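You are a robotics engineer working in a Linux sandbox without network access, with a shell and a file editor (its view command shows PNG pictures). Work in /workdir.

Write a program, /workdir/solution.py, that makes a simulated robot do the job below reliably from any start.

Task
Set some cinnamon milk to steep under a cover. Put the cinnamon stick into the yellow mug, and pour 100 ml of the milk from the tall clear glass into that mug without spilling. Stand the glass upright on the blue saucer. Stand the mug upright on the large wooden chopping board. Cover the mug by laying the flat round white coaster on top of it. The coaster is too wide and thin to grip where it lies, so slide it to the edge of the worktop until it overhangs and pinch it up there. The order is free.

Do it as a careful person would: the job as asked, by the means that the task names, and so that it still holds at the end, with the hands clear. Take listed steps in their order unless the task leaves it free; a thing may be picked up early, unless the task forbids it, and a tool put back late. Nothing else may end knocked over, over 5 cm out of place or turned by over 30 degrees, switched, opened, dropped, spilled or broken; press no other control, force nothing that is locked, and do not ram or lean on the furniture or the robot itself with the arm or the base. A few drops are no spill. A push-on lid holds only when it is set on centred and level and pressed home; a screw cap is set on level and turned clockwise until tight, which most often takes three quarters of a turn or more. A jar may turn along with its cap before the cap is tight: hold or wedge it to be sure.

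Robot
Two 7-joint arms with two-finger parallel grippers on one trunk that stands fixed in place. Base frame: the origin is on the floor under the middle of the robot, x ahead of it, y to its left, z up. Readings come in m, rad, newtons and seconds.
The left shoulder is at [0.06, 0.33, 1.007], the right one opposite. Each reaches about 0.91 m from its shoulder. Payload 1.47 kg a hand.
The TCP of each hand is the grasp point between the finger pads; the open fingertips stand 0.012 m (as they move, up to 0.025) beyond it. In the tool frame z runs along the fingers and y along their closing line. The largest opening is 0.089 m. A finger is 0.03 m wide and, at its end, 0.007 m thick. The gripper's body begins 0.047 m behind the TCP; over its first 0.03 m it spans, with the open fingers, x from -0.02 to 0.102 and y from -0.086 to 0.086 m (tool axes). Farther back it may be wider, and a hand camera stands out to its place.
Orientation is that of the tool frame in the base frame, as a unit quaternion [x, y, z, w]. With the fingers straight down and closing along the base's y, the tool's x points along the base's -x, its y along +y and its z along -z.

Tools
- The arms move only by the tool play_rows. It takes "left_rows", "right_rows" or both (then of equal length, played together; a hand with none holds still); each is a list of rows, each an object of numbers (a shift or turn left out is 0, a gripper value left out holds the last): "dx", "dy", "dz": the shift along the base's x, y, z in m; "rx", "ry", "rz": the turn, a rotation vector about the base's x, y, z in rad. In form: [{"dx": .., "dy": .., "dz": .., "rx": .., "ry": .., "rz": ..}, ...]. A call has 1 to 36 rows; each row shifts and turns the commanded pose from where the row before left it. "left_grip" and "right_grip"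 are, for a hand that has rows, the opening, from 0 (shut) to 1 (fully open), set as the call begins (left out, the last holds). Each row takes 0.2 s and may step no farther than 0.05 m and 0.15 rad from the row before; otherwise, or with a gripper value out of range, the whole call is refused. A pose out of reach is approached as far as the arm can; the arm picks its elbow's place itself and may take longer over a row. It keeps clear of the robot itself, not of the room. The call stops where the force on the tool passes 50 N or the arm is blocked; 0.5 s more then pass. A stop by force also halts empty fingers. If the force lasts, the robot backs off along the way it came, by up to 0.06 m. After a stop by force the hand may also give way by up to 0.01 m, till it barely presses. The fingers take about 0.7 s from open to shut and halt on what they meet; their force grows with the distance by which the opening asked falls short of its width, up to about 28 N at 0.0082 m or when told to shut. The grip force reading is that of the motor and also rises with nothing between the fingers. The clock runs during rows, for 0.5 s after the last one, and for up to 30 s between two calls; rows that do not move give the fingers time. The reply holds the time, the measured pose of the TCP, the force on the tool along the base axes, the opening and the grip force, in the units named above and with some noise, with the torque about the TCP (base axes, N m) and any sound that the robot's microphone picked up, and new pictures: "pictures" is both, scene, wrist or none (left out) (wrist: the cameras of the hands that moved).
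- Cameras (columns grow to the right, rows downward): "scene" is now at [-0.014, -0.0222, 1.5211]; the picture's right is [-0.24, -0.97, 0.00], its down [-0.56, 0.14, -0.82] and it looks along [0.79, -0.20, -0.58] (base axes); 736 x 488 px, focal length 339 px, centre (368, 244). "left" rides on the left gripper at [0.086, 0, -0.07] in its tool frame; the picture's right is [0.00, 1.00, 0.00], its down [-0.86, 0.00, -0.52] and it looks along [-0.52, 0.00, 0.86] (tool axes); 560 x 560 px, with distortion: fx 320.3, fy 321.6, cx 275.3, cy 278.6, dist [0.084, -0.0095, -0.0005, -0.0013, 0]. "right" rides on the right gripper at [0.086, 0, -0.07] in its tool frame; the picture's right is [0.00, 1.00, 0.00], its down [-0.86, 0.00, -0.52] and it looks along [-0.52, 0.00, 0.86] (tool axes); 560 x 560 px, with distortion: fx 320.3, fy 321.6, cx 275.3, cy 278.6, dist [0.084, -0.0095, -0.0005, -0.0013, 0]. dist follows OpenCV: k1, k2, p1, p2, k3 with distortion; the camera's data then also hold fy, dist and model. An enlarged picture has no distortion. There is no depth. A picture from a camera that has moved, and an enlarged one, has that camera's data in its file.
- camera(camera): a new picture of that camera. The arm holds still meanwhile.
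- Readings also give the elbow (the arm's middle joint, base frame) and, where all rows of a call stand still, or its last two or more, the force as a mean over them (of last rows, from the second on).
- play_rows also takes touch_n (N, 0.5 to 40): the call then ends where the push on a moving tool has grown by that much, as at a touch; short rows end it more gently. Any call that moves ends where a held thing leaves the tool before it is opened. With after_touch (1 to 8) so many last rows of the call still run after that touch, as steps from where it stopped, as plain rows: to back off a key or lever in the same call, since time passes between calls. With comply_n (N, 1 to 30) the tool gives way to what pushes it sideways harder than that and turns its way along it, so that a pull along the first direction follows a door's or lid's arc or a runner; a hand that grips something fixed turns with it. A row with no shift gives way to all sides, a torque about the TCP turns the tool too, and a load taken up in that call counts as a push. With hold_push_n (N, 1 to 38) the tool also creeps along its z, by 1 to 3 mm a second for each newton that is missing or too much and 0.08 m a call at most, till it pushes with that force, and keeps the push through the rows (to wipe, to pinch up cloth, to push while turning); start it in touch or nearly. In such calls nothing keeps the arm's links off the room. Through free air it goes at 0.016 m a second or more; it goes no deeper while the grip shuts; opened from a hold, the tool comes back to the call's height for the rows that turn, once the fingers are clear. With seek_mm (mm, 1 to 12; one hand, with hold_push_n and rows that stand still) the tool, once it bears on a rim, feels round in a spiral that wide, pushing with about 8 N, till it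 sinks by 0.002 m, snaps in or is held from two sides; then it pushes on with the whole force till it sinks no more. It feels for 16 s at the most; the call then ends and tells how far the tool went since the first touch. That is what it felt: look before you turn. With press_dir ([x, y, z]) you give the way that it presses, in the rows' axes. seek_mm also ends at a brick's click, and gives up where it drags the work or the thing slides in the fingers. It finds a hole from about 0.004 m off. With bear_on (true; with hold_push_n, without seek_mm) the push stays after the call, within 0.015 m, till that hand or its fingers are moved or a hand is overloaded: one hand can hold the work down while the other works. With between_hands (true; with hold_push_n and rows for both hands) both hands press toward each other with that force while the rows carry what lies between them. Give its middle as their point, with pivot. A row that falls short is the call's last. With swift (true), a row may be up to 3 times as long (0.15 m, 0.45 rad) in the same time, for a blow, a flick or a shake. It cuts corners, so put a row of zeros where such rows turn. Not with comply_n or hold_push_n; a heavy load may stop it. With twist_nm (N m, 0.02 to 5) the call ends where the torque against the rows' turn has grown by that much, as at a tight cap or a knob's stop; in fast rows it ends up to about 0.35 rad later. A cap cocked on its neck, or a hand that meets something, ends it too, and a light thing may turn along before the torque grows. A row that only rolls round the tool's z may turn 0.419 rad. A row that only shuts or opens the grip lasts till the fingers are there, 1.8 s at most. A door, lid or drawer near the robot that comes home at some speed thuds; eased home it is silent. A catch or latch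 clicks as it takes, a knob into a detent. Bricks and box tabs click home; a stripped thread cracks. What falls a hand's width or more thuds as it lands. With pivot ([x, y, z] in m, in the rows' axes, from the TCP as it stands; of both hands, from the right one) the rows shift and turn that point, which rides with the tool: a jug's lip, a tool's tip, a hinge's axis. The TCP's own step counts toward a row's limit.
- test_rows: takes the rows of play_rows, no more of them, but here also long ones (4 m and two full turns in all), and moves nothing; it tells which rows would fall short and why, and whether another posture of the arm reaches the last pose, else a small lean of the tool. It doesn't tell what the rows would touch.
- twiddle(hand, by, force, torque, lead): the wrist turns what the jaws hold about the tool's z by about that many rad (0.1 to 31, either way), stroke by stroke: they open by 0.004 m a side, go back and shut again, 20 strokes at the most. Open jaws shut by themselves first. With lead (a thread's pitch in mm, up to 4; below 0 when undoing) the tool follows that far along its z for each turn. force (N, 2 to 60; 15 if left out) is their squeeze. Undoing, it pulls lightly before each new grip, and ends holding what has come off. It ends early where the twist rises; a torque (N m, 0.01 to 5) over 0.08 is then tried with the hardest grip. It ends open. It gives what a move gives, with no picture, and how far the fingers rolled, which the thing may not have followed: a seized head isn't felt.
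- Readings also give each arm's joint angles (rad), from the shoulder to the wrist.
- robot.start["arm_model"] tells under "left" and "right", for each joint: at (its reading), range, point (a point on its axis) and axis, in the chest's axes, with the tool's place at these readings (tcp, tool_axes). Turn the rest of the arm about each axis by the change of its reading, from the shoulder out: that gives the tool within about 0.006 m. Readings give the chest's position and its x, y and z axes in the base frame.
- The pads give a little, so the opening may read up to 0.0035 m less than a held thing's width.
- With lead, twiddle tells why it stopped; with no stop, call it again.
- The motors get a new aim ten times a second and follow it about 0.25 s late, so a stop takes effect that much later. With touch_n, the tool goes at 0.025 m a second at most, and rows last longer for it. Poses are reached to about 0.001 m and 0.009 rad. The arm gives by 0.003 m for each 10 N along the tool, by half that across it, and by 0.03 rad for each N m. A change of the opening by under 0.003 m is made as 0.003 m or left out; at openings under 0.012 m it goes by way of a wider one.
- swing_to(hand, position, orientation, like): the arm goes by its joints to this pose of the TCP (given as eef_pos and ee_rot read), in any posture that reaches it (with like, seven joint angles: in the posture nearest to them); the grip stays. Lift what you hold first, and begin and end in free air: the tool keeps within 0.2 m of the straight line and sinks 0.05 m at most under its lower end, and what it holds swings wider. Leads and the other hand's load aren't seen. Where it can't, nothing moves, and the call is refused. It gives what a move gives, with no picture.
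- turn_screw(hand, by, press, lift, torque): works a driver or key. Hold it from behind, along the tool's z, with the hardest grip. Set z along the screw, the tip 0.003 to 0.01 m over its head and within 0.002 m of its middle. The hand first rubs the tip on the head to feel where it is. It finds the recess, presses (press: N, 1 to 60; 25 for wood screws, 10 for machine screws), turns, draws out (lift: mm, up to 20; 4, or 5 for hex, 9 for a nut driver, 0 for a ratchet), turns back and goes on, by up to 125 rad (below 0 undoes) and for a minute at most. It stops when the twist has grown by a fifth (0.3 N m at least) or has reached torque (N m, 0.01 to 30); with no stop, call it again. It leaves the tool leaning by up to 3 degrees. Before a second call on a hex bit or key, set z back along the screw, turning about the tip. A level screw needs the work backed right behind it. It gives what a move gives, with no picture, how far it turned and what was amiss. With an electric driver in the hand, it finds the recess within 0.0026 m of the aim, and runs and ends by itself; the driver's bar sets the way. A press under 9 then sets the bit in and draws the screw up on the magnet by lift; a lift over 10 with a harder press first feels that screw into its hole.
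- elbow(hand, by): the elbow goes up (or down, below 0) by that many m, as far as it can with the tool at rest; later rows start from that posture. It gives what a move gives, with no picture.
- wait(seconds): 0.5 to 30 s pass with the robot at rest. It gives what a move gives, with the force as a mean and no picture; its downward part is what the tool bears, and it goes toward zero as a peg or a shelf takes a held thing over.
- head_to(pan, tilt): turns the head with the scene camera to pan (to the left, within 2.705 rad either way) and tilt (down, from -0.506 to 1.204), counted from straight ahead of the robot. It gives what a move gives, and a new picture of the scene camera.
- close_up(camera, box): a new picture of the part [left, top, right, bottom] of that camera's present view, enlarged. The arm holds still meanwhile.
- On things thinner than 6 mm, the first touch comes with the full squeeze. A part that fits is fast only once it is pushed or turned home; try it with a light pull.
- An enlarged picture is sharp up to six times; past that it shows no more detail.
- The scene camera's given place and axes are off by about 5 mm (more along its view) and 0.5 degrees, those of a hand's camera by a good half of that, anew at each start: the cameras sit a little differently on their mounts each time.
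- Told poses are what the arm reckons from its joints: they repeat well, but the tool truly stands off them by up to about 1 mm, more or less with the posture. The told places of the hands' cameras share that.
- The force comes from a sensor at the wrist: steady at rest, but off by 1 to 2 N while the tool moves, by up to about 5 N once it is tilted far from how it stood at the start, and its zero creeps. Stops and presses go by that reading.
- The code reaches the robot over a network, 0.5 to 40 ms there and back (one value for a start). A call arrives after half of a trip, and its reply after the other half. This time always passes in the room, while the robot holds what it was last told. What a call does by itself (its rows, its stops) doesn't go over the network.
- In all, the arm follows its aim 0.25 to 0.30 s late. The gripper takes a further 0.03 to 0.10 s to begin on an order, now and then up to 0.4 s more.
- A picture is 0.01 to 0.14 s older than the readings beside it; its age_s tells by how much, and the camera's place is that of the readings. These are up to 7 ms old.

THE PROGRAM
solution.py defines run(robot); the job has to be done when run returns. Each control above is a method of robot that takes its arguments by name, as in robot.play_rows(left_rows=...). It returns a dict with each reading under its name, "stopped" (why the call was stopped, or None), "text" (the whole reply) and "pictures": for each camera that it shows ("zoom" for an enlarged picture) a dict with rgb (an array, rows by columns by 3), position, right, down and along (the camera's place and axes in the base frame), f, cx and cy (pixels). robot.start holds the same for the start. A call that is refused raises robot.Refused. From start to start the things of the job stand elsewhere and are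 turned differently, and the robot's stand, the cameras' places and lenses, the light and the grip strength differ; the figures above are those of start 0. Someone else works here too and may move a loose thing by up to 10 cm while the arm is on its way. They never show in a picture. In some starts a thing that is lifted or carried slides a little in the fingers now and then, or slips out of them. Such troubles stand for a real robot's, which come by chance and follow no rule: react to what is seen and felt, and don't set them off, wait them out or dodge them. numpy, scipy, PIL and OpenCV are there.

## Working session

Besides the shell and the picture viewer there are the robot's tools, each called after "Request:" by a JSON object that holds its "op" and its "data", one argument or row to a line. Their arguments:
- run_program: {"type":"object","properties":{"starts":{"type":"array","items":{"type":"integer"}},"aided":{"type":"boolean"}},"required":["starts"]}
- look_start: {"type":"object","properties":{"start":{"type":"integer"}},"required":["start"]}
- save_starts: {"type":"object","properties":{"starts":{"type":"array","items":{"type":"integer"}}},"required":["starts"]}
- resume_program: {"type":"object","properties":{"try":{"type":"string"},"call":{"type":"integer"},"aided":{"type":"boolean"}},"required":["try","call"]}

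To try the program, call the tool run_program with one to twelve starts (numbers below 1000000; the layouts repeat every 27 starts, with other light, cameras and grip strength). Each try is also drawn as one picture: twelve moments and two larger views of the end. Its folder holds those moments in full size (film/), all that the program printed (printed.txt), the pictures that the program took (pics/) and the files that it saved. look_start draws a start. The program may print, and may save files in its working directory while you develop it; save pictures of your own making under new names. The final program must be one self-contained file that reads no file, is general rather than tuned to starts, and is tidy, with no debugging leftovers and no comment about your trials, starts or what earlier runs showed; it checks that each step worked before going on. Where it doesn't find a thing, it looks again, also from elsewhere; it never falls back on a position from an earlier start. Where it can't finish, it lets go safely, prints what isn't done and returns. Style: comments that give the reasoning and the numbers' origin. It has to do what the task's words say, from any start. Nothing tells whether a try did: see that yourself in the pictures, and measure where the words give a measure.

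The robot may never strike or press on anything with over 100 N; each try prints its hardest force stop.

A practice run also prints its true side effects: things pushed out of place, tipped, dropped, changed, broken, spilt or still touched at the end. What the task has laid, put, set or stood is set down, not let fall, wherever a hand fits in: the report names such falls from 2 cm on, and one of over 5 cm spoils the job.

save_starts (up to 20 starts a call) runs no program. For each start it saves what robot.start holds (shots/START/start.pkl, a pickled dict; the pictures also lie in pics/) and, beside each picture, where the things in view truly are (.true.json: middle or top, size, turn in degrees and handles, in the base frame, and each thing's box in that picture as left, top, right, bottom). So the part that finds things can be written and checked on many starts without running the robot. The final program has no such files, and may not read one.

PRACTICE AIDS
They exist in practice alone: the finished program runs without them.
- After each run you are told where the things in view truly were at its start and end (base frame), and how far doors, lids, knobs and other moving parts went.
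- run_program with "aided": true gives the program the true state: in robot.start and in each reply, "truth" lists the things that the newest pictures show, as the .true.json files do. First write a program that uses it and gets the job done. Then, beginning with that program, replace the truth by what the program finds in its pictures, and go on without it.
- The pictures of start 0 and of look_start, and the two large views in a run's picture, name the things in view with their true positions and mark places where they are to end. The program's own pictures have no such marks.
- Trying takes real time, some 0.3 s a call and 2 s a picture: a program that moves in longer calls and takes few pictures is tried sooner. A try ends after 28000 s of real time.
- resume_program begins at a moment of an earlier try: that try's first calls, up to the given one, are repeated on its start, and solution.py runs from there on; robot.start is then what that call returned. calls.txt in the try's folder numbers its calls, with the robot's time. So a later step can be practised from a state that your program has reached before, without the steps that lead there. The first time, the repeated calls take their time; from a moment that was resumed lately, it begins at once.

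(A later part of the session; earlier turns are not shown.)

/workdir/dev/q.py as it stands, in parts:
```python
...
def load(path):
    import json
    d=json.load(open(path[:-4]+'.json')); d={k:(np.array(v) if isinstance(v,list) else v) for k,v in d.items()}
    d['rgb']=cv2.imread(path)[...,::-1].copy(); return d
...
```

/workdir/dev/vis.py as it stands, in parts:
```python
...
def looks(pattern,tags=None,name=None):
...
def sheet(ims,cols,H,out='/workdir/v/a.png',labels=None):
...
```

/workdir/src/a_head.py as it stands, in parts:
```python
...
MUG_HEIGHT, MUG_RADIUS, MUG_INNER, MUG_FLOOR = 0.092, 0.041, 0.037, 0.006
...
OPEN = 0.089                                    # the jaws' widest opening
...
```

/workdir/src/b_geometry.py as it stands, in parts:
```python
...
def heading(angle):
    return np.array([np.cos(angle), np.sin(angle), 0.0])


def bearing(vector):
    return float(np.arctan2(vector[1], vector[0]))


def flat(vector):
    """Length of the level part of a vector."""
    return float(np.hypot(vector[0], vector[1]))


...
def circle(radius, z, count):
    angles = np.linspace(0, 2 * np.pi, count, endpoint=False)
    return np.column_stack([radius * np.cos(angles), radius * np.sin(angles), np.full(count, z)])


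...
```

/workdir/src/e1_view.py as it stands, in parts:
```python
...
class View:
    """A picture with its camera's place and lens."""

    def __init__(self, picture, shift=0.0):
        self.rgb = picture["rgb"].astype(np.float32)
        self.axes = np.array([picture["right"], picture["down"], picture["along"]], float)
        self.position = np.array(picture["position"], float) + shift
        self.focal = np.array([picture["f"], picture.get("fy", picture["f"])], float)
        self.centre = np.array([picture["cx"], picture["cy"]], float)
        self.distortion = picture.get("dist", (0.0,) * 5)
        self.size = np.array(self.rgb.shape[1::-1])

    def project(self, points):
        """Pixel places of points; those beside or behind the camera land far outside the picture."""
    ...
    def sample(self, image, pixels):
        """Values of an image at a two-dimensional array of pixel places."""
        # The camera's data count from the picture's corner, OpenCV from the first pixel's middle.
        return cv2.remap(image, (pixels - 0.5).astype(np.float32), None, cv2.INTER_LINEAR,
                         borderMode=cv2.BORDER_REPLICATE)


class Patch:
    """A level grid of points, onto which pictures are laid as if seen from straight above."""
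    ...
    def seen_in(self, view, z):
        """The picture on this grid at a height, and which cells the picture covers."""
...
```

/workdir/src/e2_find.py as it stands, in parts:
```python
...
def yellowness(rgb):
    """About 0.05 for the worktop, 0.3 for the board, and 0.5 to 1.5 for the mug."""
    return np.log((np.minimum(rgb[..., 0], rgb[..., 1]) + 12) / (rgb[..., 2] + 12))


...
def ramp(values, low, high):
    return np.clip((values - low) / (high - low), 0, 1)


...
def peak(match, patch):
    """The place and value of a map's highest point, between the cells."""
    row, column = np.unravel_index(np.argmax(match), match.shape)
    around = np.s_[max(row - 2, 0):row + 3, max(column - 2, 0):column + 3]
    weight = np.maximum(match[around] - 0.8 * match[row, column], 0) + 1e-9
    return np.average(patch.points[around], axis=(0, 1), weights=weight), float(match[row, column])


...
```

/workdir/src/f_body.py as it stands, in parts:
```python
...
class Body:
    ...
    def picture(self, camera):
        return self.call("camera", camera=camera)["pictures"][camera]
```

View /workdir/v/a.png

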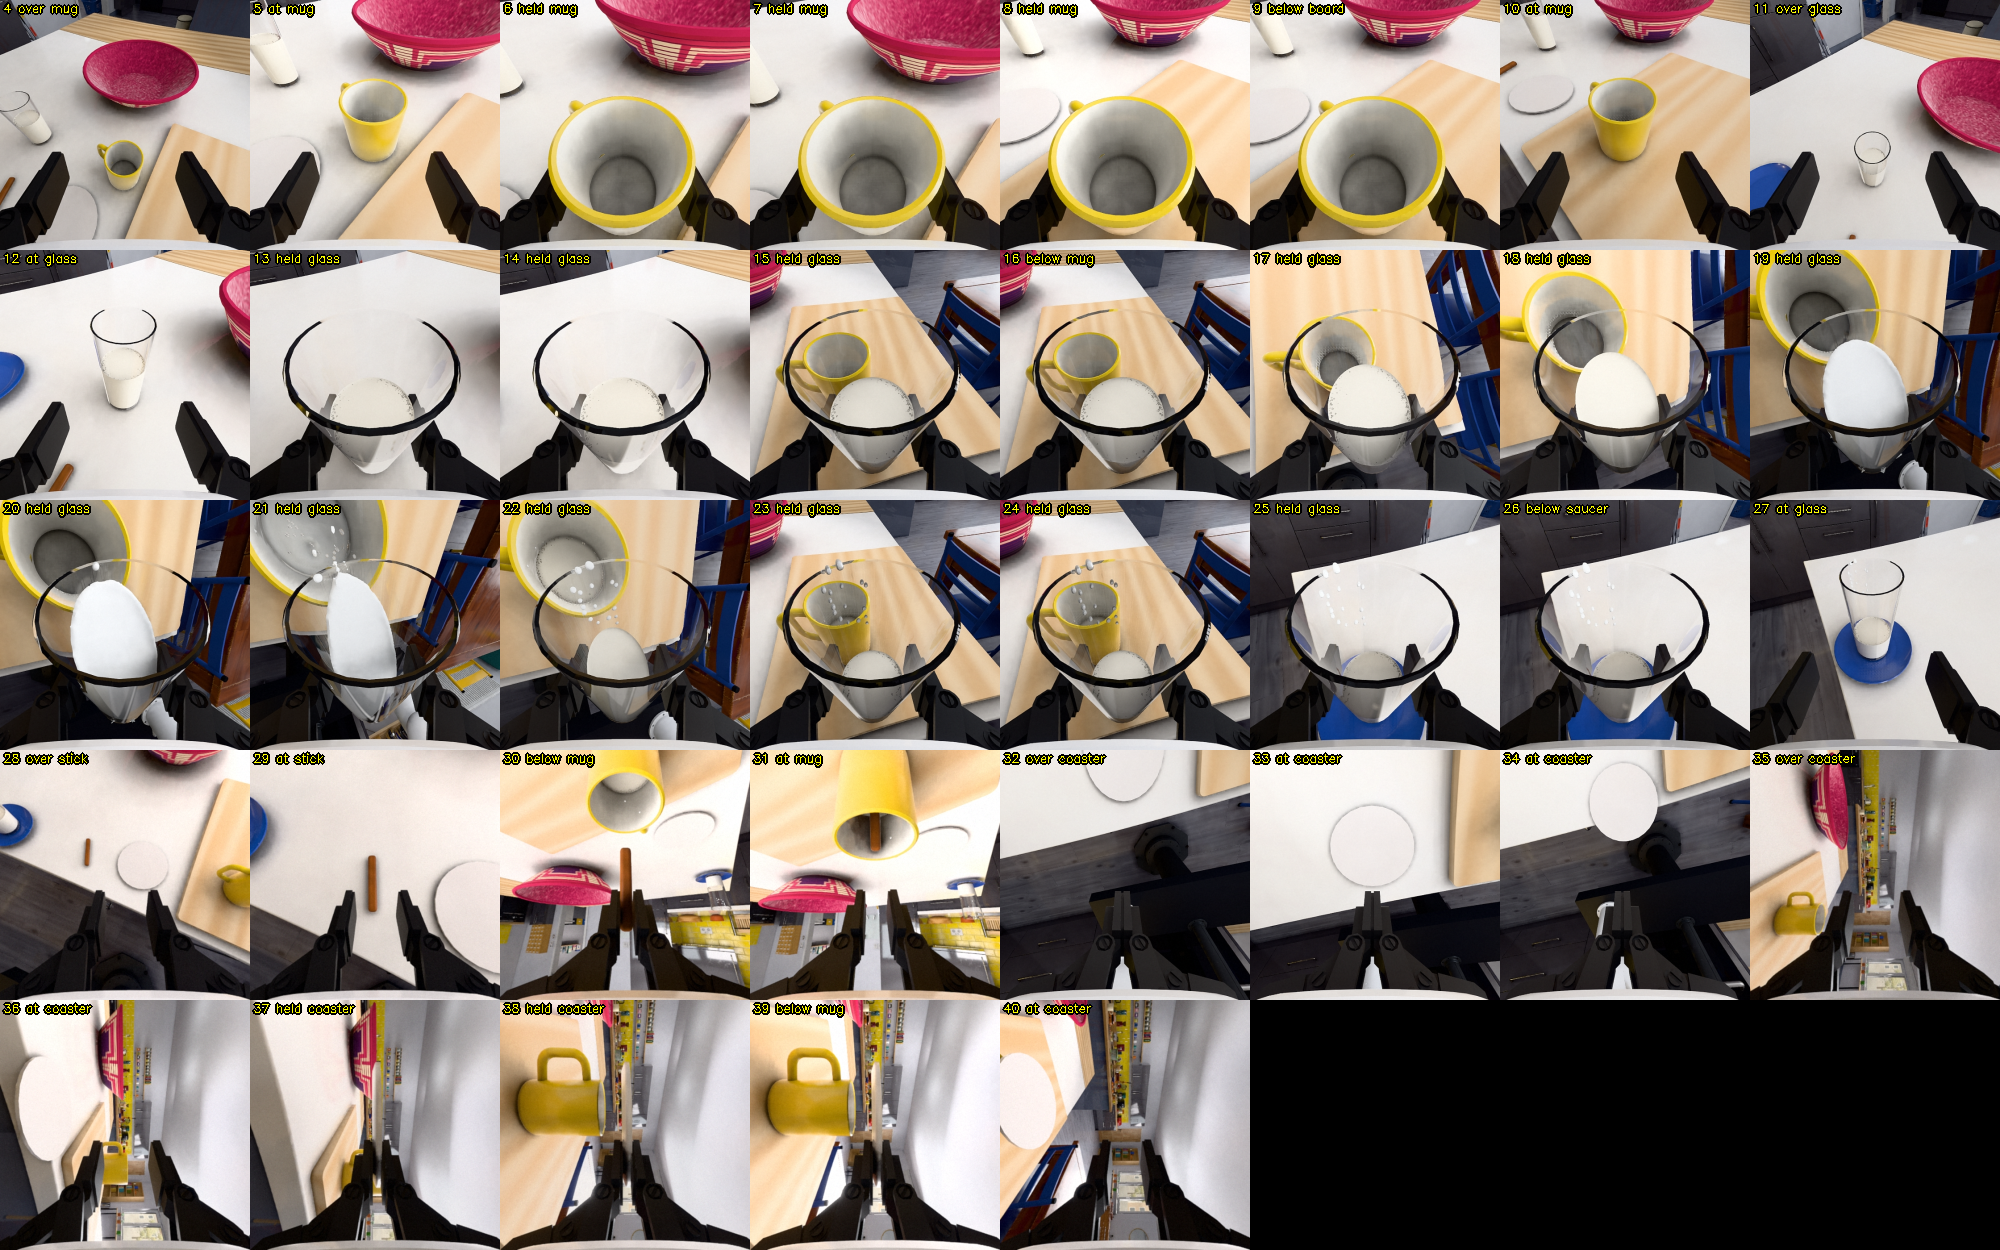

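```bash
cd /workdir/dev && export OMP_NUM_THREADS=1 && cat ../runs/017_start1/trace.txt | head -50; cat > t4.py <<'E'
from vis import *
import collections
res=collections.defaultdict(list)
for r in looks('01[67]_*',('over','at','below')):
    n=r['name']
    if n not in ROUND_THINGS or n not in r['T']: continue
    T=r['T'][n]; v=View(r['pic']); p,R=r['poses'][r['cam']]
    pa=Patch(T.foot,0,(0.13,0.13),0.001); m=ROUND_THINGS[n](v,pa,T.foot[2])
    d=np.linalg.norm((pa.points-T.foot)[...,:2],axis=-1)
    q,s=peak(m*(d<0.02),pa); e=q-T.foot; a=bearing(T.foot-v.position)
    el=np.degrees(np.arctan2(v.position[2]-T.foot[2]-{'mug':.092,'glass':.14}.get(n,0),flat(T.foot-v.position)))
    res[n,r['tag']].append('%s %s el%2.0f %.2f/%.2f fwd %4.1f lat %4.1f'%(r['id'],r['cam'][0],el,s,(m*(d>0.02)).max(),1000*e@heading(a),1000*e@heading(a+np.pi/2)))
for k in sorted(res):
    print(k)
    for i in range(0,len(res[k]),3): print('   ',' | '.join(res[k][i:i+3]))
r=next(looks('017_start1',('held',),'glass')); print(r['truth']); print({k:v for k,v in r['pic'].items() if k!='rgb'})
E
python t4.py
```

```text
STEP mug_to_board 12.3
begin left 1.9376 [-0.1514  0.2829  0.9762  1.6942 -1.5192  1.3004  1.7731] [-0.171  0.291  1.004  1.693 -1.524  1.311  1.77 ] 1
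grip mug 0.0783 22.9
convey mug False 41.2 [1.0, 2.2, -1.5] 22.6
stood mug [ 0.0003 -0.0001  0.0004] [0.9, 1.7, -0.7]
STEP pour_milk 52.5
begin left 3.1774 [ 0.3338 -0.1538 -0.1526  2.0835 -1.4609  0.7623  1.7339] [ 0.279 -0.152 -0.101  2.084 -1.456  0.756  1.737] 1
grip glass 0.0597 25.2
convey glass False 98.4 [-0.6, -1.7, -1.8] 24.3
convey glass False 164.8 [1.1, 3.5, -2.4] 25.2
stood glass [-0.0003  0.0005  0.0016] [1.3, 3.8, -1.9]
STEP stick_to_mug 176.2
begin right 1.2147 [ 1.153   0.0719 -0.124   1.7258 -0.6802  0.731   0.9866] [ 1.021  0.073  0.023  1.724 -0.703  0.742  1.005] 1
stick touch [-0.0005  0.0009  0.    ] [0.3, 0.0, 0.8]
grip stick 0.0117 25.2
stick width 0.0117
stick in False [-0.0001  0.0002 -0.0004] [0.3, -0.3, 0.0]
STEP slide_coaster 219.2
begin left 1.4396 [-0.1599 -0.1727  0.3574  1.6576  0.0603  1.6458 -0.0543] [-0.178 -0.178  0.37   1.663  0.063  1.642 -0.058] 1
press [ 0.     -0.0001 -0.0003] [0.1, 0.6, 0.6]
drawn None [ 0.0026 -0.0001 -0.0002] [2.8, 2.2, 5.9]
  off at coaster [0.003 0.001 0.   ]
STEP cover_mug 247.1
begin right 1.0822 [ 1.4378 -0.0611 -0.1122  2.1496 -1.7938  1.2124  0.5575] [ 1.346 -0.059 -0.023  2.15  -1.792  1.211  0.559] 1
grip coaster 0.0072 24.9
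laid True [ 0.0002  0.0004 -0.0002] [0.7, -0.6, 0.3]
('coaster', 'at')
    016_7:29 l el68 0.81/0.27 fwd -0.8 lat -4.6 | 016_7:30 l el82 0.74/0.20 fwd -1.6 lat -4.6 | 016_7:32 r el27 0.45/0.24 fwd  7.5 lat  0.4
    016_7:36 r el33 0.76/0.31 fwd  5.3 lat  1.2 | 017_1:33 l el68 0.87/0.27 fwd  2.8 lat -0.4 | 017_1:34 l el84 0.83/0.30 fwd  2.7 lat -2.0
    017_1:36 r el28 0.41/0.29 fwd  5.7 lat -0.5 | 017_1:40 r el33 0.67/0.24 fwd  7.8 lat -0.6 | 017_23:45 r el69 0.74/0.24 fwd  2.2 lat -0.9
    017_23:46 r el84 0.74/0.22 fwd  1.1 lat -1.0 | 017_23:48 r el27 0.49/0.28 fwd  0.1 lat -0.2 | 017_23:52 r el32 0.79/0.32 fwd  3.3 lat -1.3
    017_3:45 l el69 0.63/0.31 fwd  0.1 lat  0.0 | 017_3:46 l el78 0.74/0.23 fwd  1.4 lat  0.4 | 017_3:48 r el28 0.39/0.22 fwd  4.5 lat -2.4
    017_3:52 r el33 0.63/0.25 fwd  6.3 lat -1.7 | 017_5:33 l el69 0.69/0.25 fwd  1.3 lat -0.4 | 017_5:34 l el83 0.74/0.27 fwd -1.4 lat -0.7
    017_5:36 l el27 0.41/0.34 fwd  5.0 lat  0.7 | 017_5:40 l el33 0.54/0.21 fwd  8.9 lat  0.3 | 017_6:43 r el69 0.64/0.27 fwd  4.2 lat  6.7
    017_6:44 r el86 0.74/0.21 fwd  3.1 lat  6.7 | 017_6:46 r el27 0.43/0.40 fwd 11.8 lat -2.3 | 017_6:50 r el33 0.58/0.44 fwd 13.3 lat -2.1
    017_9:33 l el68 0.88/0.32 fwd  2.7 lat  0.1 | 017_9:34 l el84 0.85/0.21 fwd  2.1 lat -0.6 | 017_9:36 r el27 0.59/0.24 fwd -0.4 lat -3.6
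    017_9:40 r el33 0.83/0.25 fwd -0.6 lat -4.2
('coaster', 'over')
    016_7:28 l el88 0.85/0.34 fwd  1.8 lat  4.6 | 016_7:31 r el52 -0.00/0.20 fwd -89.3 lat -159.1 | 017_1:32 l el82 0.83/0.41 fwd -10.6 lat  1.1
    017_1:35 r el52 -0.00/0.12 fwd -89.8 lat -158.8 | 017_23:44 r el84 0.67/0.22 fwd  1.9 lat -0.4 | 017_23:47 r el51 -0.00/0.03 fwd  2.6 lat -182.4
    017_3:44 l el76 0.28/0.29 fwd -10.9 lat -1.2 | 017_3:47 r el52 -0.00/0.16 fwd -116.0 lat -140.8 | 017_5:32 l el77 0.59/0.22 fwd -8.4 lat -0.3
    017_5:35 l el51 0.00/0.03 fwd -164.5 lat 78.9 | 017_6:42 r el87 0.74/0.28 fwd -4.1 lat -5.2 | 017_6:45 r el52 0.00/0.02 fwd 78.3 lat -164.8
    017_9:32 l el88 0.90/0.40 fwd -1.7 lat  0.7 | 017_9:35 r el52 -0.00/0.18 fwd -91.6 lat -157.8
('glass', 'at')
    016_3:15 l el31 0.73/0.36 fwd -2.2 lat  0.2 | 016_7:15 l el31 0.67/0.32 fwd  1.0 lat  3.5 | 016_7:27 l el59 0.83/0.58 fwd -0.1 lat  4.1
    017_0:12 r el31 0.76/0.28 fwd  1.7 lat  0.9 | 017_0:27 r el31 0.71/0.27 fwd  2.4 lat  0.4 | 017_1:12 l el31 0.77/0.44 fwd -3.3 lat  0.8
    017_1:27 l el31 0.72/0.32 fwd -2.5 lat  0.9 | 017_23:24 r el31 0.74/0.51 fwd  0.7 lat  1.7 | 017_23:39 r el30 0.76/0.32 fwd -0.0 lat  0.9
    017_3:12 l el31 0.76/0.39 fwd -2.0 lat -1.0 | 017_3:20 l el41 0.78/0.42 fwd -0.1 lat -0.8 | 017_3:24 l el31 0.75/0.40 fwd -1.9 lat -0.8
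    017_3:39 l el33 0.67/0.33 fwd  0.5 lat -0.2 | 017_5:12 l el30 0.66/0.33 fwd  0.0 lat  0.7 | 017_5:27 l el30 0.69/0.25 fwd  0.1 lat -0.8
    017_6:22 r el31 0.75/0.54 fwd -5.5 lat -4.1 | 017_6:37 r el30 0.68/0.41 fwd -4.9 lat -3.3 | 017_9:12 l el31 0.83/0.46 fwd -5.8 lat -0.7
    017_9:27 l el30 0.73/0.43 fwd -5.5 lat -0.6
('glass', 'over')
    016_3:14 l el60 0.86/0.32 fwd  2.4 lat  0.2 | 016_7:14 l el59 0.87/0.33 fwd  2.1 lat  4.0 | 017_0:11 r el51 0.87/0.30 fwd -0.5 lat -0.1
    017_1:11 l el60 0.84/0.40 fwd -1.2 lat  1.5 | 017_23:23 r el60 0.87/0.31 fwd -0.3 lat  0.9 | 017_3:11 l el60 0.86/0.31 fwd  2.5 lat  0.0
    017_3:23 l el60 0.87/0.31 fwd  2.3 lat  0.9 | 017_5:11 l el60 0.86/0.36 fwd  2.3 lat -0.1 | 017_6:21 r el55 0.85/0.40 fwd -3.9 lat -4.7
    017_9:11 l el60 0.87/0.32 fwd -0.2 lat -0.9
('mug', 'at')
    016_3:5 l el32 0.47/0.36 fwd -1.4 lat -0.2 | 016_3:9 l el58 0.57/0.10 fwd  0.2 lat  1.3 | 016_3:13 l el33 0.64/0.41 fwd  1.0 lat -0.3
    016_7:5 l el32 0.88/0.34 fwd  1.2 lat  3.9 | 016_7:9 l el58 0.85/0.21 fwd -1.2 lat  3.8 | 016_7:13 l el34 0.57/0.32 fwd -3.7 lat -3.5
    017_0:5 r el40 0.88/0.26 fwd  0.9 lat  0.6 | 017_0:10 r el39 0.94/0.26 fwd -0.3 lat  0.6 | 017_0:31 r el45 0.91/0.56 fwd -0.7 lat  0.1
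    017_1:5 l el40 0.20/0.32 fwd -6.6 lat  4.0 | 017_1:10 l el40 0.23/0.16 fwd -5.2 lat -1.5 | 017_1:31 r el33 0.45/0.31 fwd -0.8 lat  2.1
    017_23:5 r el40 0.59/0.40 fwd -2.4 lat  2.1 | 017_23:13 r el49 0.54/0.13 fwd -1.9 lat  1.9 | 017_23:17 r el40 0.62/0.21 fwd -2.9 lat  0.7
    017_23:22 r el41 0.69/0.55 fwd -2.9 lat -0.2 | 017_23:43 r el33 0.80/0.51 fwd  0.3 lat  1.5 | 017_3:5 l el41 0.32/0.34 fwd -1.4 lat  0.3
    017_3:10 l el40 0.38/0.21 fwd -3.0 lat -0.7 | 017_3:43 r el33 0.83/0.32 fwd  3.2 lat  3.5 | 017_5:5 l el32 0.80/0.28 fwd  0.6 lat  0.2
    017_5:10 l el32 0.84/0.52 fwd  1.5 lat  0.2 | 017_5:31 l el27 0.81/0.36 fwd  2.9 lat  2.4 | 017_6:5 r el40 0.17/0.36 fwd -4.1 lat  1.4
    017_6:11 r el52 0.06/0.20 fwd -0.7 lat  1.0 | 017_6:15 r el32 0.20/0.30 fwd -4.4 lat -8.6 | 017_6:20 r el32 0.11/0.42 fwd -7.8 lat -7.4
    017_6:41 r el21 0.80/0.40 fwd  8.2 lat  3.6 | 017_9:5 l el40 0.19/0.37 fwd -4.2 lat  3.3 | 017_9:10 l el40 0.33/0.24 fwd -6.0 lat -1.6
    017_9:31 l el33 0.81/0.49 fwd  4.8 lat  1.6
('mug', 'below')
    016_3:12 l el45 0.65/0.48 fwd  0.5 lat -0.1 | 016_3:17 l el41 0.41/0.56 fwd -3.3 lat  0.9 | 016_7:12 l el45 0.59/0.31 fwd -4.1 lat -3.4
    016_7:17 l el39 0.40/0.49 fwd -1.7 lat  9.9 | 016_7:35 r el 9 0.31/0.37 fwd -4.8 lat -4.2 | 017_0:16 r el41 0.48/0.33 fwd -1.0 lat -3.0
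    017_0:30 r el54 0.89/0.57 fwd -2.2 lat  0.3 | 017_1:16 l el41 0.25/0.42 fwd -5.9 lat  3.7 | 017_1:30 r el45 0.55/0.26 fwd  0.3 lat  1.9
    017_1:39 r el 9 0.67/0.61 fwd 16.8 lat  0.1 | 017_23:28 r el38 0.47/0.48 fwd -3.2 lat  5.0 | 017_23:42 r el45 0.75/0.28 fwd -0.2 lat  1.6
    017_23:51 r el 9 0.52/0.36 fwd  2.3 lat -3.9 | 017_3:28 l el40 0.33/0.55 fwd -4.2 lat -2.4 | 017_3:42 r el45 0.80/0.19 fwd  2.0 lat  3.5
    017_3:51 r el 9 0.63/0.40 fwd 12.2 lat -0.9 | 017_5:16 l el41 0.43/0.40 fwd -2.3 lat -0.5 | 017_5:30 l el40 0.79/0.45 fwd  1.9 lat  2.4
    017_5:39 l el 9 0.76/0.67 fwd 16.2 lat  2.0 | 017_6:26 r el41 0.24/0.43 fwd -3.4 lat  5.4 | 017_6:40 r el37 0.82/0.39 fwd  5.2 lat  3.7
    017_6:49 r el 9 0.34/0.52 fwd 19.7 lat -1.1 | 017_9:16 l el39 0.33/0.62 fwd -4.9 lat  4.5 | 017_9:30 l el45 0.66/0.22 fwd  2.5 lat  1.6
    017_9:39 r el 9 0.37/0.40 fwd -8.1 lat -6.4
('mug', 'over')
    016_3:4 l el60 0.38/0.10 fwd  0.9 lat  1.0 | 016_7:4 l el60 0.69/0.18 fwd -1.0 lat  3.3 | 017_0:4 r el60 0.78/0.12 fwd -4.5 lat  1.3
    017_1:4 l el64 0.31/0.13 fwd -2.2 lat -0.6 | 017_23:4 r el64 0.46/0.13 fwd -2.8 lat  2.2 | 017_23:16 r el63 0.63/0.08 fwd -4.0 lat  1.1
    017_3:4 l el60 0.38/0.10 fwd  0.2 lat  0.4 | 017_5:4 l el60 0.68/0.17 fwd -0.2 lat  0.5 | 017_6:4 r el64 0.05/0.24 fwd -1.4 lat  0.2
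    017_6:14 r el60 0.08/0.12 fwd -0.6 lat -3.8 | 017_9:4 l el64 0.29/0.11 fwd -1.6 lat  0.6
('saucer', 'below')
    016_7:26 l el80 0.24/0.30 fwd  9.8 lat -0.3 | 017_0:26 r el78 0.08/0.19 fwd -7.3 lat -0.4 | 017_1:26 l el78 0.10/0.20 fwd  5.4 lat  1.4
    017_23:38 r el79 0.12/0.28 fwd  3.6 lat  0.9 | 017_3:38 l el80 0.06/0.21 fwd 10.8 lat -2.3 | 017_5:26 l el77 0.09/0.21 fwd  3.5 lat -0.2
    017_6:36 r el79 0.08/0.21 fwd 11.9 lat -6.3 | 017_9:26 l el78 0.13/0.23 fwd 10.3 lat -6.6
[{'name': 'cinnamon stick', 'centre': [0.564, 0.344, 0.915], 'size': [0.08, 0.012, 0.01], 'yaw': 24.0, 'tilt': 0, 'foot_top_z': [0.91, 0.92]}, {'name': 'yellow mug', 'centre': [0.617, -0.018, 0.974], 'size': [0.117, 0.078, 0.092], 'yaw': 85.0, 'tilt': 0, 'foot_top_z': [0.928, 1.02], 'handles': [[0.621, 0.033, 0.98]]}, {'name': 'tall glass', 'centre': [0.712, 0.396, 0.98], 'size': [0.064, 0.061, 0.14], 'yaw': 106.0, 'tilt': 0, 'foot_top_z': [0.91, 1.05]}, {'name': 'saucer', 'centre': [0.544, 0.568, 0.919], 'size': [0.13, 0.124, 0.018], 'yaw': -177.0, 'tilt': 0, 'foot_top_z': [0.91, 0.928]}, {'name': 'large chopping board', 'top': [0.715, -0.085, 0.928], 'size': [0.4, 0.28], 'yaw': 0.0}, {'name': 'coaster', 'centre': [0.59, 0.194, 0.913], 'size': [0.132, 0.132, 0.007], 'yaw': -78.0, 'tilt': 0, 'foot_top_z': [0.91, 0.917]}, {'name': 'woven basket', 'centre': [1.05, 0.25, 0.962], 'size': [0.375, 0.375, 0.105], 'yaw': 33.0, 'tilt': 0, 'foot_top_z': [0.91, 1.015]}]
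{'position': array([0.6856, 0.364 , 1.0851]), 'right': array([ 0.7766, -0.63  ,  0.0032]), 'down': array([-0.4892, -0.6062, -0.6271]), 'along': array([ 0.397 ,  0.4855, -0.7789]), 'f': 320.3, 'cx': 275.3, 'cy': 278.6, 'fy': 321.6, 'dist': array([ 0.084 , -0.0095, -0.0005, -0.0013,  0.    ]), 'model': 'radial', 'age_s': 0.04}
```

```bash
cd /workdir/dev && export OMP_NUM_THREADS=1 && cat > t5.py <<'E'
from vis import *
ims=[];lab=[]
for r in looks('01[67]_*',('over','at','below'),'mug'):
    if r['id'] not in ('017_1:5','017_6:5','017_6:11','017_0:5','017_6:4','017_9:16','016_7:13','017_3:5'): continue
    T=r['T']['mug']; v=View(r['pic'])
    pa=Patch(T.foot,bearing(T.foot-v.position)+np.pi,(0.08,0.08),0.0005); rgb,c=pa.seen_in(v,T.foot[2]+MUG_HEIGHT)
    rgb=np.ascontiguousarray(rgb); y=yellowness(rgb)
    for rr in (MUG_INNER,MUG_RADIUS): cv2.circle(rgb,(160,160),int(rr/0.0005),(255,0,0),1)
    ims+=[rgb,128+y*128]; lab+=[r['id'],'']
sheet(ims,6,320,labels=lab)
E
python t5.py
```

```text
(no output)
```

View /workdir/v/a.png

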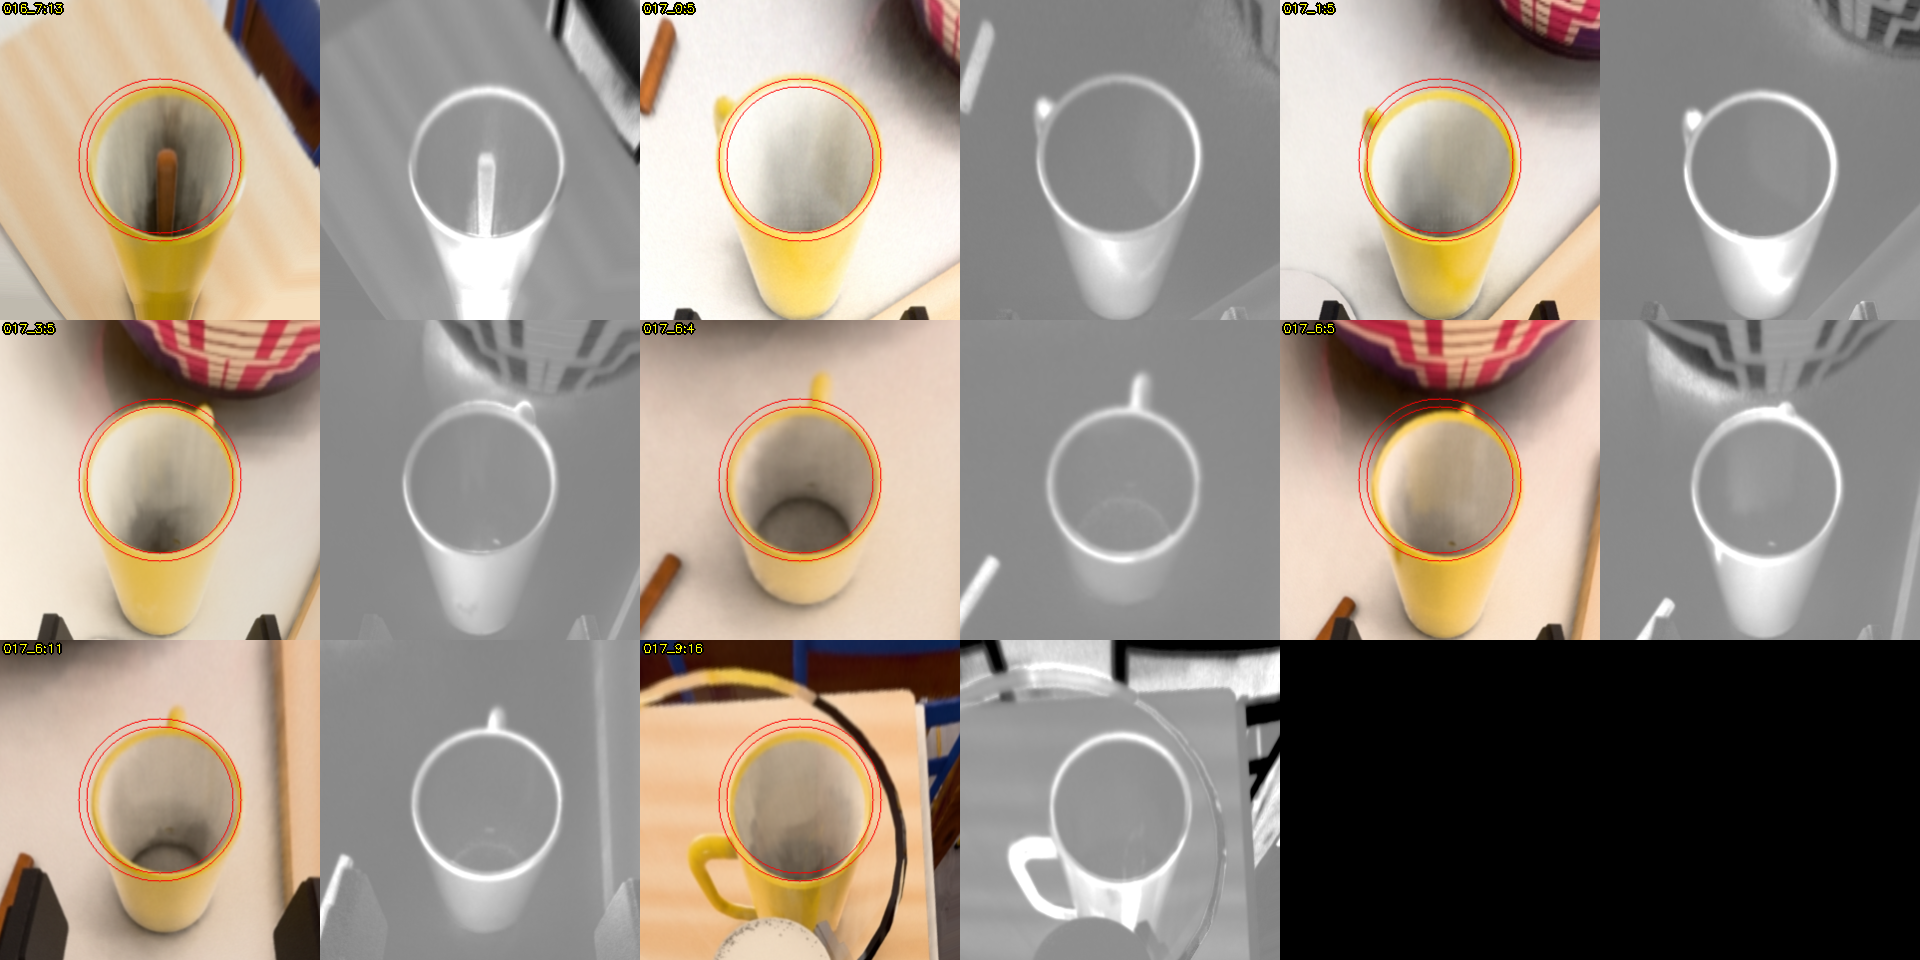

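```bash
cd /workdir/dev && export OMP_NUM_THREADS=1 && cat > t6.py <<'E'
from vis import *
ims=[];lab=[]
for r in looks('01[67]_*',('over',),'glass'):
    v=View(r['pic']); p,R=r['poses'][r['cam']]; w=r['widths'][r['cam']]
    K=3
    im=cv2.resize(255*(v.rgb/255)**0.6,None,fx=K,fy=K,interpolation=cv2.INTER_CUBIC)
    P=np.array([(x,s*(w/2+o),z) for s in(-1,1) for x in(-.015,.015) for o,z in((0,.012),(.007,.012),(0,-.02))])
    for u in v.project(p+P@R.T): cv2.circle(im,(int(u[0]*K),int(u[1]*K)),3,(255,0,0),-1)
    ims.append(im[310*K:560*K,:]); lab.append(r['id']+' '+r['cam']+' %.4f'%w)
    print(r['id'],(v.position-p)@R, v.axes@R, v.focal, v.centre)
sheet(ims[:6],2,440,labels=lab)
E
python t6.py | head -20
```

```text
016_3:14 [ 0.086   0.     -0.0697] [[ 0.0007  1.     -0.0013]
 [-0.8562 -0.0001 -0.5168]
 [-0.5167  0.0014  0.8561]] [320.3 321.6] [275.3 278.6]
016_7:14 [ 0.0864 -0.     -0.0699] [[ 0.0011  1.     -0.0004]
 [-0.8567  0.0007 -0.5158]
 [-0.516   0.0009  0.8566]] [320.3 321.6] [275.3 278.6]
017_0:11 [ 0.086  -0.0013 -0.0698] [[ 0.0025  1.0001  0.0009]
 [-0.8558  0.0025 -0.5173]
 [-0.5174  0.0005  0.8558]] [320.3 321.6] [275.3 278.6]
017_1:11 [ 0.0862 -0.0001 -0.0695] [[-0.0007  1.0001  0.0015]
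 [-0.8552  0.0001 -0.5183]
 [-0.5183 -0.0017  0.8552]] [320.3 321.6] [275.3 278.6]
017_23:23 [ 0.0864 -0.0008 -0.0697] [[ 0.      1.     -0.0002]
 [-0.8553 -0.0001 -0.5181]
 [-0.5181  0.0001  0.8552]] [320.3 321.6] [275.3 278.6]
017_3:11 [ 0.0863  0.0002 -0.0695] [[-0.0008  1.     -0.002 ]
 [-0.8561 -0.0017 -0.5169]
 [-0.517   0.0013  0.8561]] [320.3 321.6] [275.3 278.6]
017_3:23 [ 0.0863  0.0001 -0.0697] [[ 0.0008  1.     -0.0003]
 [-0.8558  0.0005 -0.5174]
```

View /workdir/v/a.png

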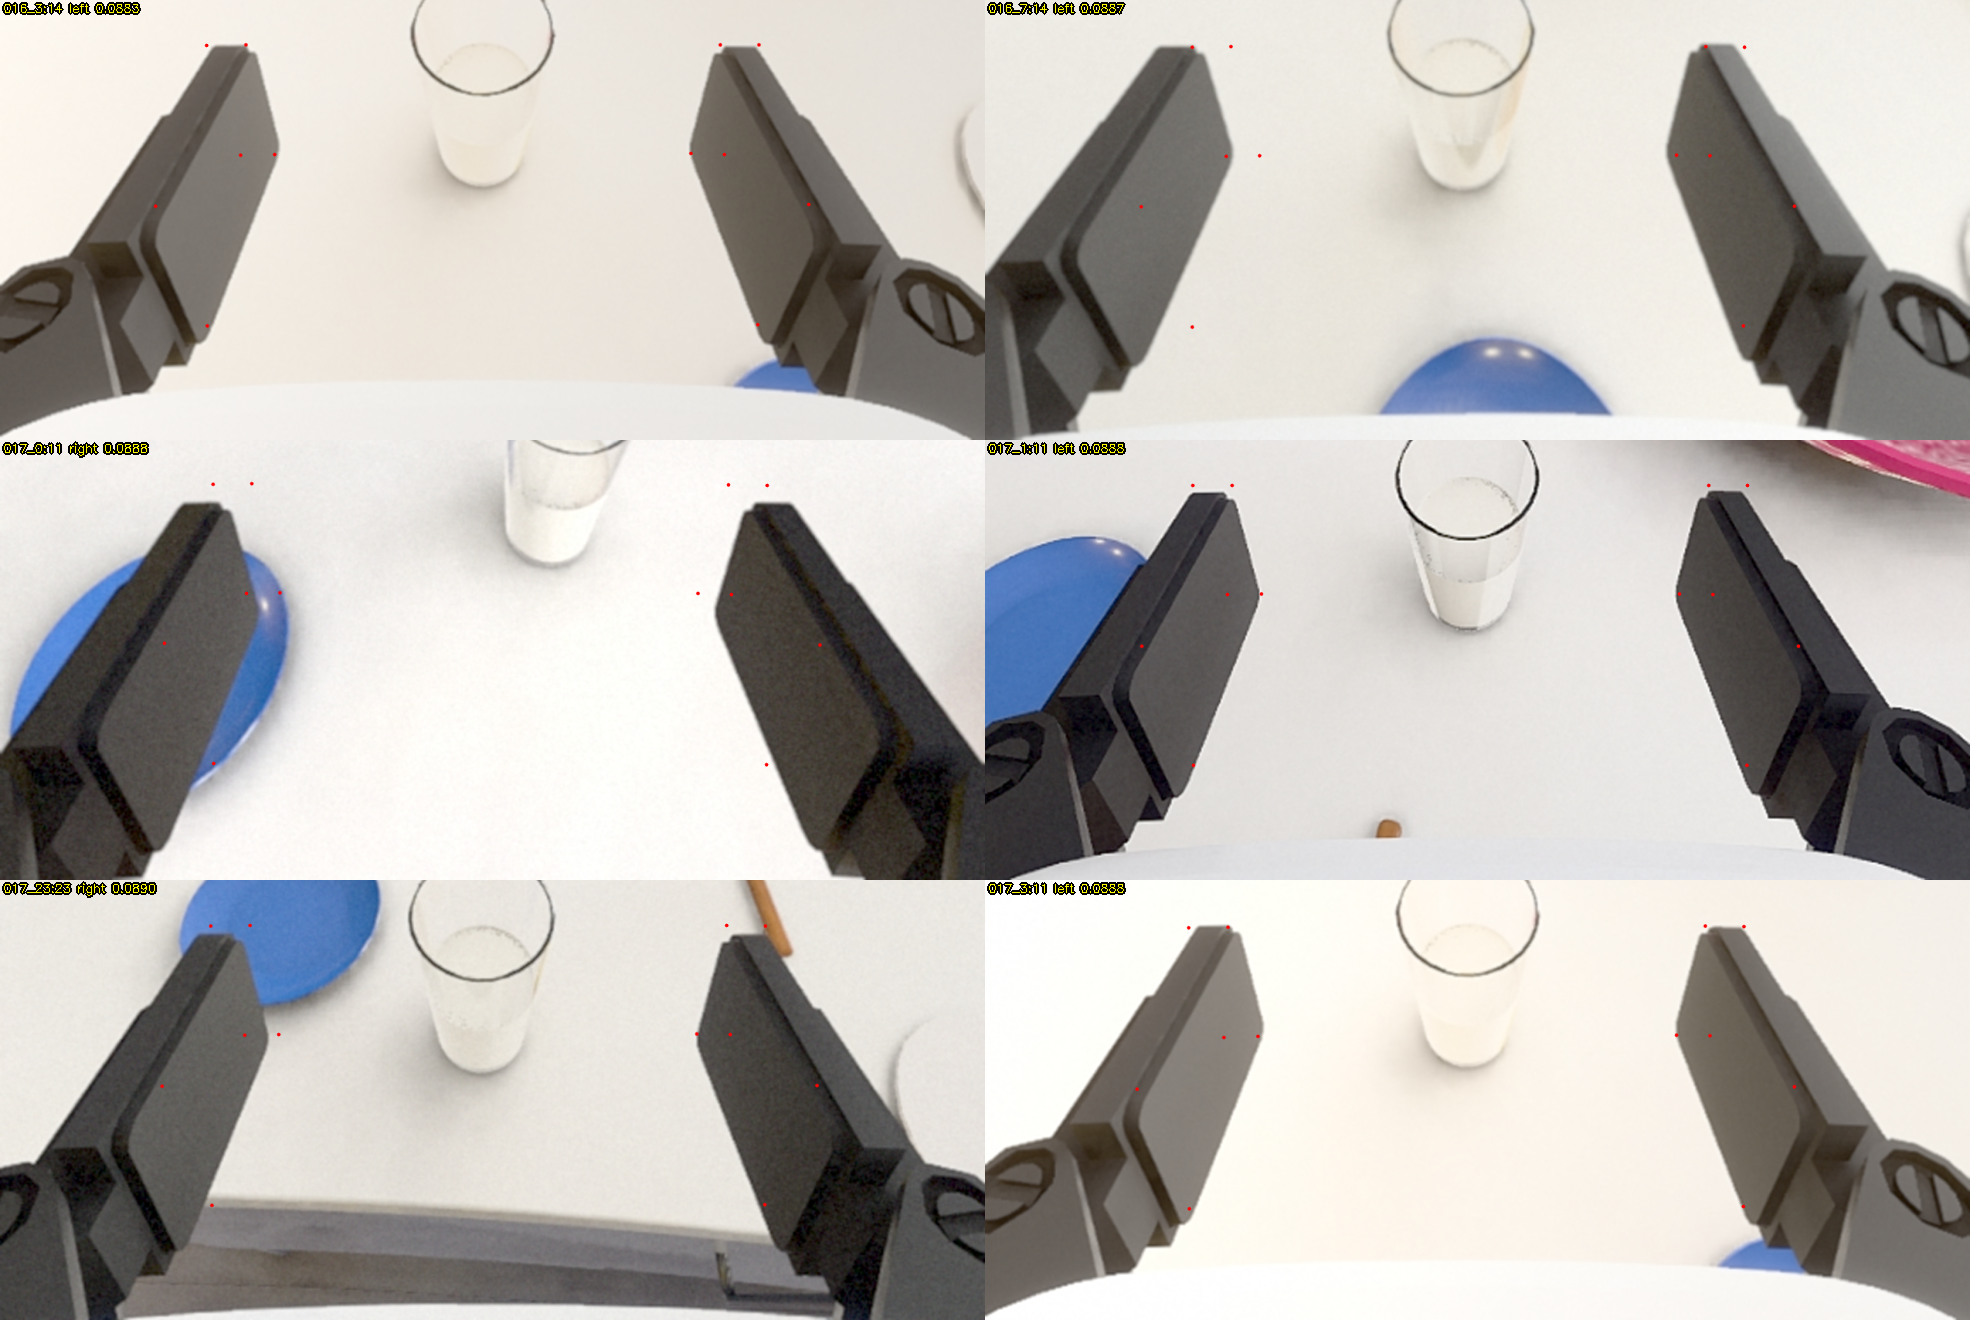

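```bash
cd /workdir && export OMP_NUM_THREADS=1 && python - <<'E'
import re
s=open('src/e1_view.py').read()
s=s.replace('''    """A picture with its camera's place and lens."""

    def __init__(self, picture, shift=0.0):''','''    """A picture with its camera's place and lens; the shift corrects that place, in its own axes."""

    def __init__(self, picture, shift=(0.0, 0.0, 0.0)):''')
s=s.replace('''np.array(picture["position"], float) + shift''','''np.array(picture["position"], float) + shift @ self.axes''')
open('src/e1_view.py','w').write(s)
E
cat > src/e3_fit.py <<'E'
def search_grid(score, start, reaches, rounds, count=7):
    """The parameters that score highest, by ever finer grids; score also gets the grid's pitch."""
    best, reaches = np.array(start, float), np.array(reaches, float)
    unit = np.stack(np.meshgrid(*[np.linspace(-1, 1, count)] * len(best)), -1).reshape(-1, len(best))
    for _ in range(rounds):
        trials = best + unit * reaches
        values = score(trials, 2 * reaches[0] / (count - 1))
        best, reaches = trials[np.argmax(values)], reaches * 3 / (count - 1)
    return best, float(values.max())


def camera_shift(view):
    """How far a hand's camera is off its told place, from the outline of its open fingers.

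    The view is in the tool's frame. Returns the shift and how well the outline fits, up to 1.
    """
    # The corners of one finger as the camera sees them: along its back, over the tip, down the pad.
    corners = np.array([(0.015, 0.0062, -0.002), (0.015, 0.0062, 0.012), (0.015, 0.0010, 0.012),
                        (0.012, 0.0, 0.012), (-0.013, 0.0, 0.012), (-0.015, 0.0, 0.010),
                        (-0.015, 0.0, -0.020)]) + (0, OPEN / 2, 0)
    shares = np.linspace(0.15, 0.85, 8)[:, None]
    lines = np.array([corners[i] + shares * (corners[i + 1] - corners[i]) for i in (0, 1, 3, 5)])
    lines = np.concatenate([lines, lines[:, ::-1] * (1, -1, 1)])
    way = np.gradient(view.project(lines), axis=1)
    outward = (way[..., ::-1] * (-1, 1) / np.linalg.norm(way, axis=-1, keepdims=True)).reshape(-1, 2)
    grey = view.rgb.mean(-1)
    # Anything well lighter than the black fingers counts alike as background.
    light = ramp(grey, *(np.percentile(grey, 90) * np.array([0.2, 0.5])))

    def score(shifts, pitch):
        pixels = view.project(lines.reshape(-1, 3) - (shifts @ view.axes)[:, None])
        blur = max(1.0, 0.5 * pitch * view.focal[0] / 0.11)
        smooth = cv2.GaussianBlur(light, (0, 0), blur)
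        return (view.sample(smooth, pixels + blur * outward) - view.sample(smooth, pixels - blur * outward)).mean(1)

    shift, value = search_grid(score, np.zeros(3), np.full(3, 0.012), 8)
    return shift, value / 0.6


E
cat > dev/t7.py <<'E'
from vis import *
import collections
def mount_of(r):
    p,R=r['poses'][r['cam']]; c=r['pic']
    return dict(position=(c['position']-p)@R,right=c['right']@R,down=c['down']@R,along=c['along']@R)
st=pickle.load(open('/workdir/shots/0/start.pkl','rb'))
p,R=np.array(st['left_eef_pos']),Rotation.from_quat(st['left_ee_rot']).as_matrix(); c=st['pictures']['left']
MOUNT=dict(position=(c['position']-p)@R,right=c['right']@R,down=c['down']@R,along=c['along']@R)
if __name__=='__main__':
  print(MOUNT)
  out=collections.defaultdict(list)
  for r in looks('01[67]_*',('over','at')):
    if r['widths'][r['cam']]<0.087: continue
    t=time.time(); s,v=camera_shift(View({**r['pic'],**MOUNT}))
    out[r['run'],r['cam']].append((v,s))
  for k,l in out.items(): print(k,' | '.join('%.2f %s'%(v,np.round(s*1000,1)) for v,s in l[:6]))
  print(time.time()-t)
  pickle.dump({k:max(l,key=lambda x:x[0])[1] for k,l in out.items()},open('shifts.pkl','wb'))
E
cd dev; python t7.py
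```

```text
{'position': array([ 0.0865, -0.0001, -0.0701]), 'right': array([0.0015, 1.    , 0.0003]), 'down': array([-0.8553,  0.0015, -0.5183]), 'along': array([-0.5183,  0.0005,  0.8553])}
('016_start3', 'left') 0.57 [ 0.  -0.5 -0.5] | 0.62 [-0.1 -0.5 -0.3] | 0.68 [-0.  -0.5 -0.6] | 0.66 [-0.  -0.5 -0.9] | 0.66 [ 0.  -0.6 -1.2]
('016_start7', 'left') 0.51 [3.9 0.8 4.7] | 0.62 [3.8 1.2 4.4] | 0.50 [3.9 0.4 4. ] | 0.63 [3.9 0.6 4.9] | 0.59 [3.8 0.7 4.7] | 0.62 [4.  0.5 4.6]
('017_start0', 'right') 0.78 [-0.6 -1.1 10.6] | 0.70 [-0.6 -1.2 10.9] | 0.76 [-0.7 -1.1 10. ] | 0.69 [-0.5 -1.  11. ] | 0.79 [-0.6 -1.1 10.4] | 0.48 [-0.9 -1.3  9.3]
('017_start1', 'left') 0.76 [ 0.3 -1.5 -1. ] | 0.75 [ 0.3 -1.5 -0.8] | 0.75 [ 0.3 -1.5 -1.1] | 0.74 [ 0.3 -1.5 -0.9] | 0.74 [ 0.3 -1.4 -0.8] | 0.55 [ 0.2 -1.3 -1.4]
('017_start23', 'right') 0.78 [ 0.4 -1.   3.7] | 0.74 [ 0.4 -1.   3.7] | 0.77 [ 0.4 -1.   3.7] | 0.68 [ 0.4 -1.1  3. ] | 0.67 [ 0.4 -1.1  3. ] | 0.70 [ 0.4 -1.1  2.9]
('017_start3', 'left') 0.57 [ 0.  -0.5 -0.5] | 0.62 [-0.1 -0.5 -0.3] | 0.63 [-0.1 -0.5 -0.8] | 0.64 [ 0.  -0.5 -0.5] | 0.66 [-0.  -0.5 -0.6] | 0.67 [ 0.  -0.5 -0.5]
('017_start5', 'left') 0.63 [-0.8 -0.3  1.6] | 0.67 [-0.6 -0.4  1.2] | 0.66 [-0.6 -0.3 -0.1] | 0.58 [-0.5 -0.3  0.4] | 0.54 [-0.5 -0.3  0.4] | 0.32 [  6.   -7.3 -18.2]
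('017_start6', 'right') 0.78 [-2.8 -1.7 -1.4] | 0.59 [-2.8 -1.4 -1.6] | 0.65 [-2.8 -1.5 -1.9] | 0.77 [-2.8 -1.7 -1.4] | 0.82 [-2.8 -1.7 -1.4] | 0.70 [-2.7 -1.8 -2.4]
('017_start9', 'left') 0.72 [-1.3 -2.8  0.3] | 0.72 [-1.3 -2.8  0.4] | 0.71 [-1.4 -3.  -0.3] | 0.49 [-1.  -2.8 -0.4] | 0.57 [-1.2 -3.2 -1.4] | 0.68 [-1.2 -2.9 -0.1]
0.09148192405700684
```

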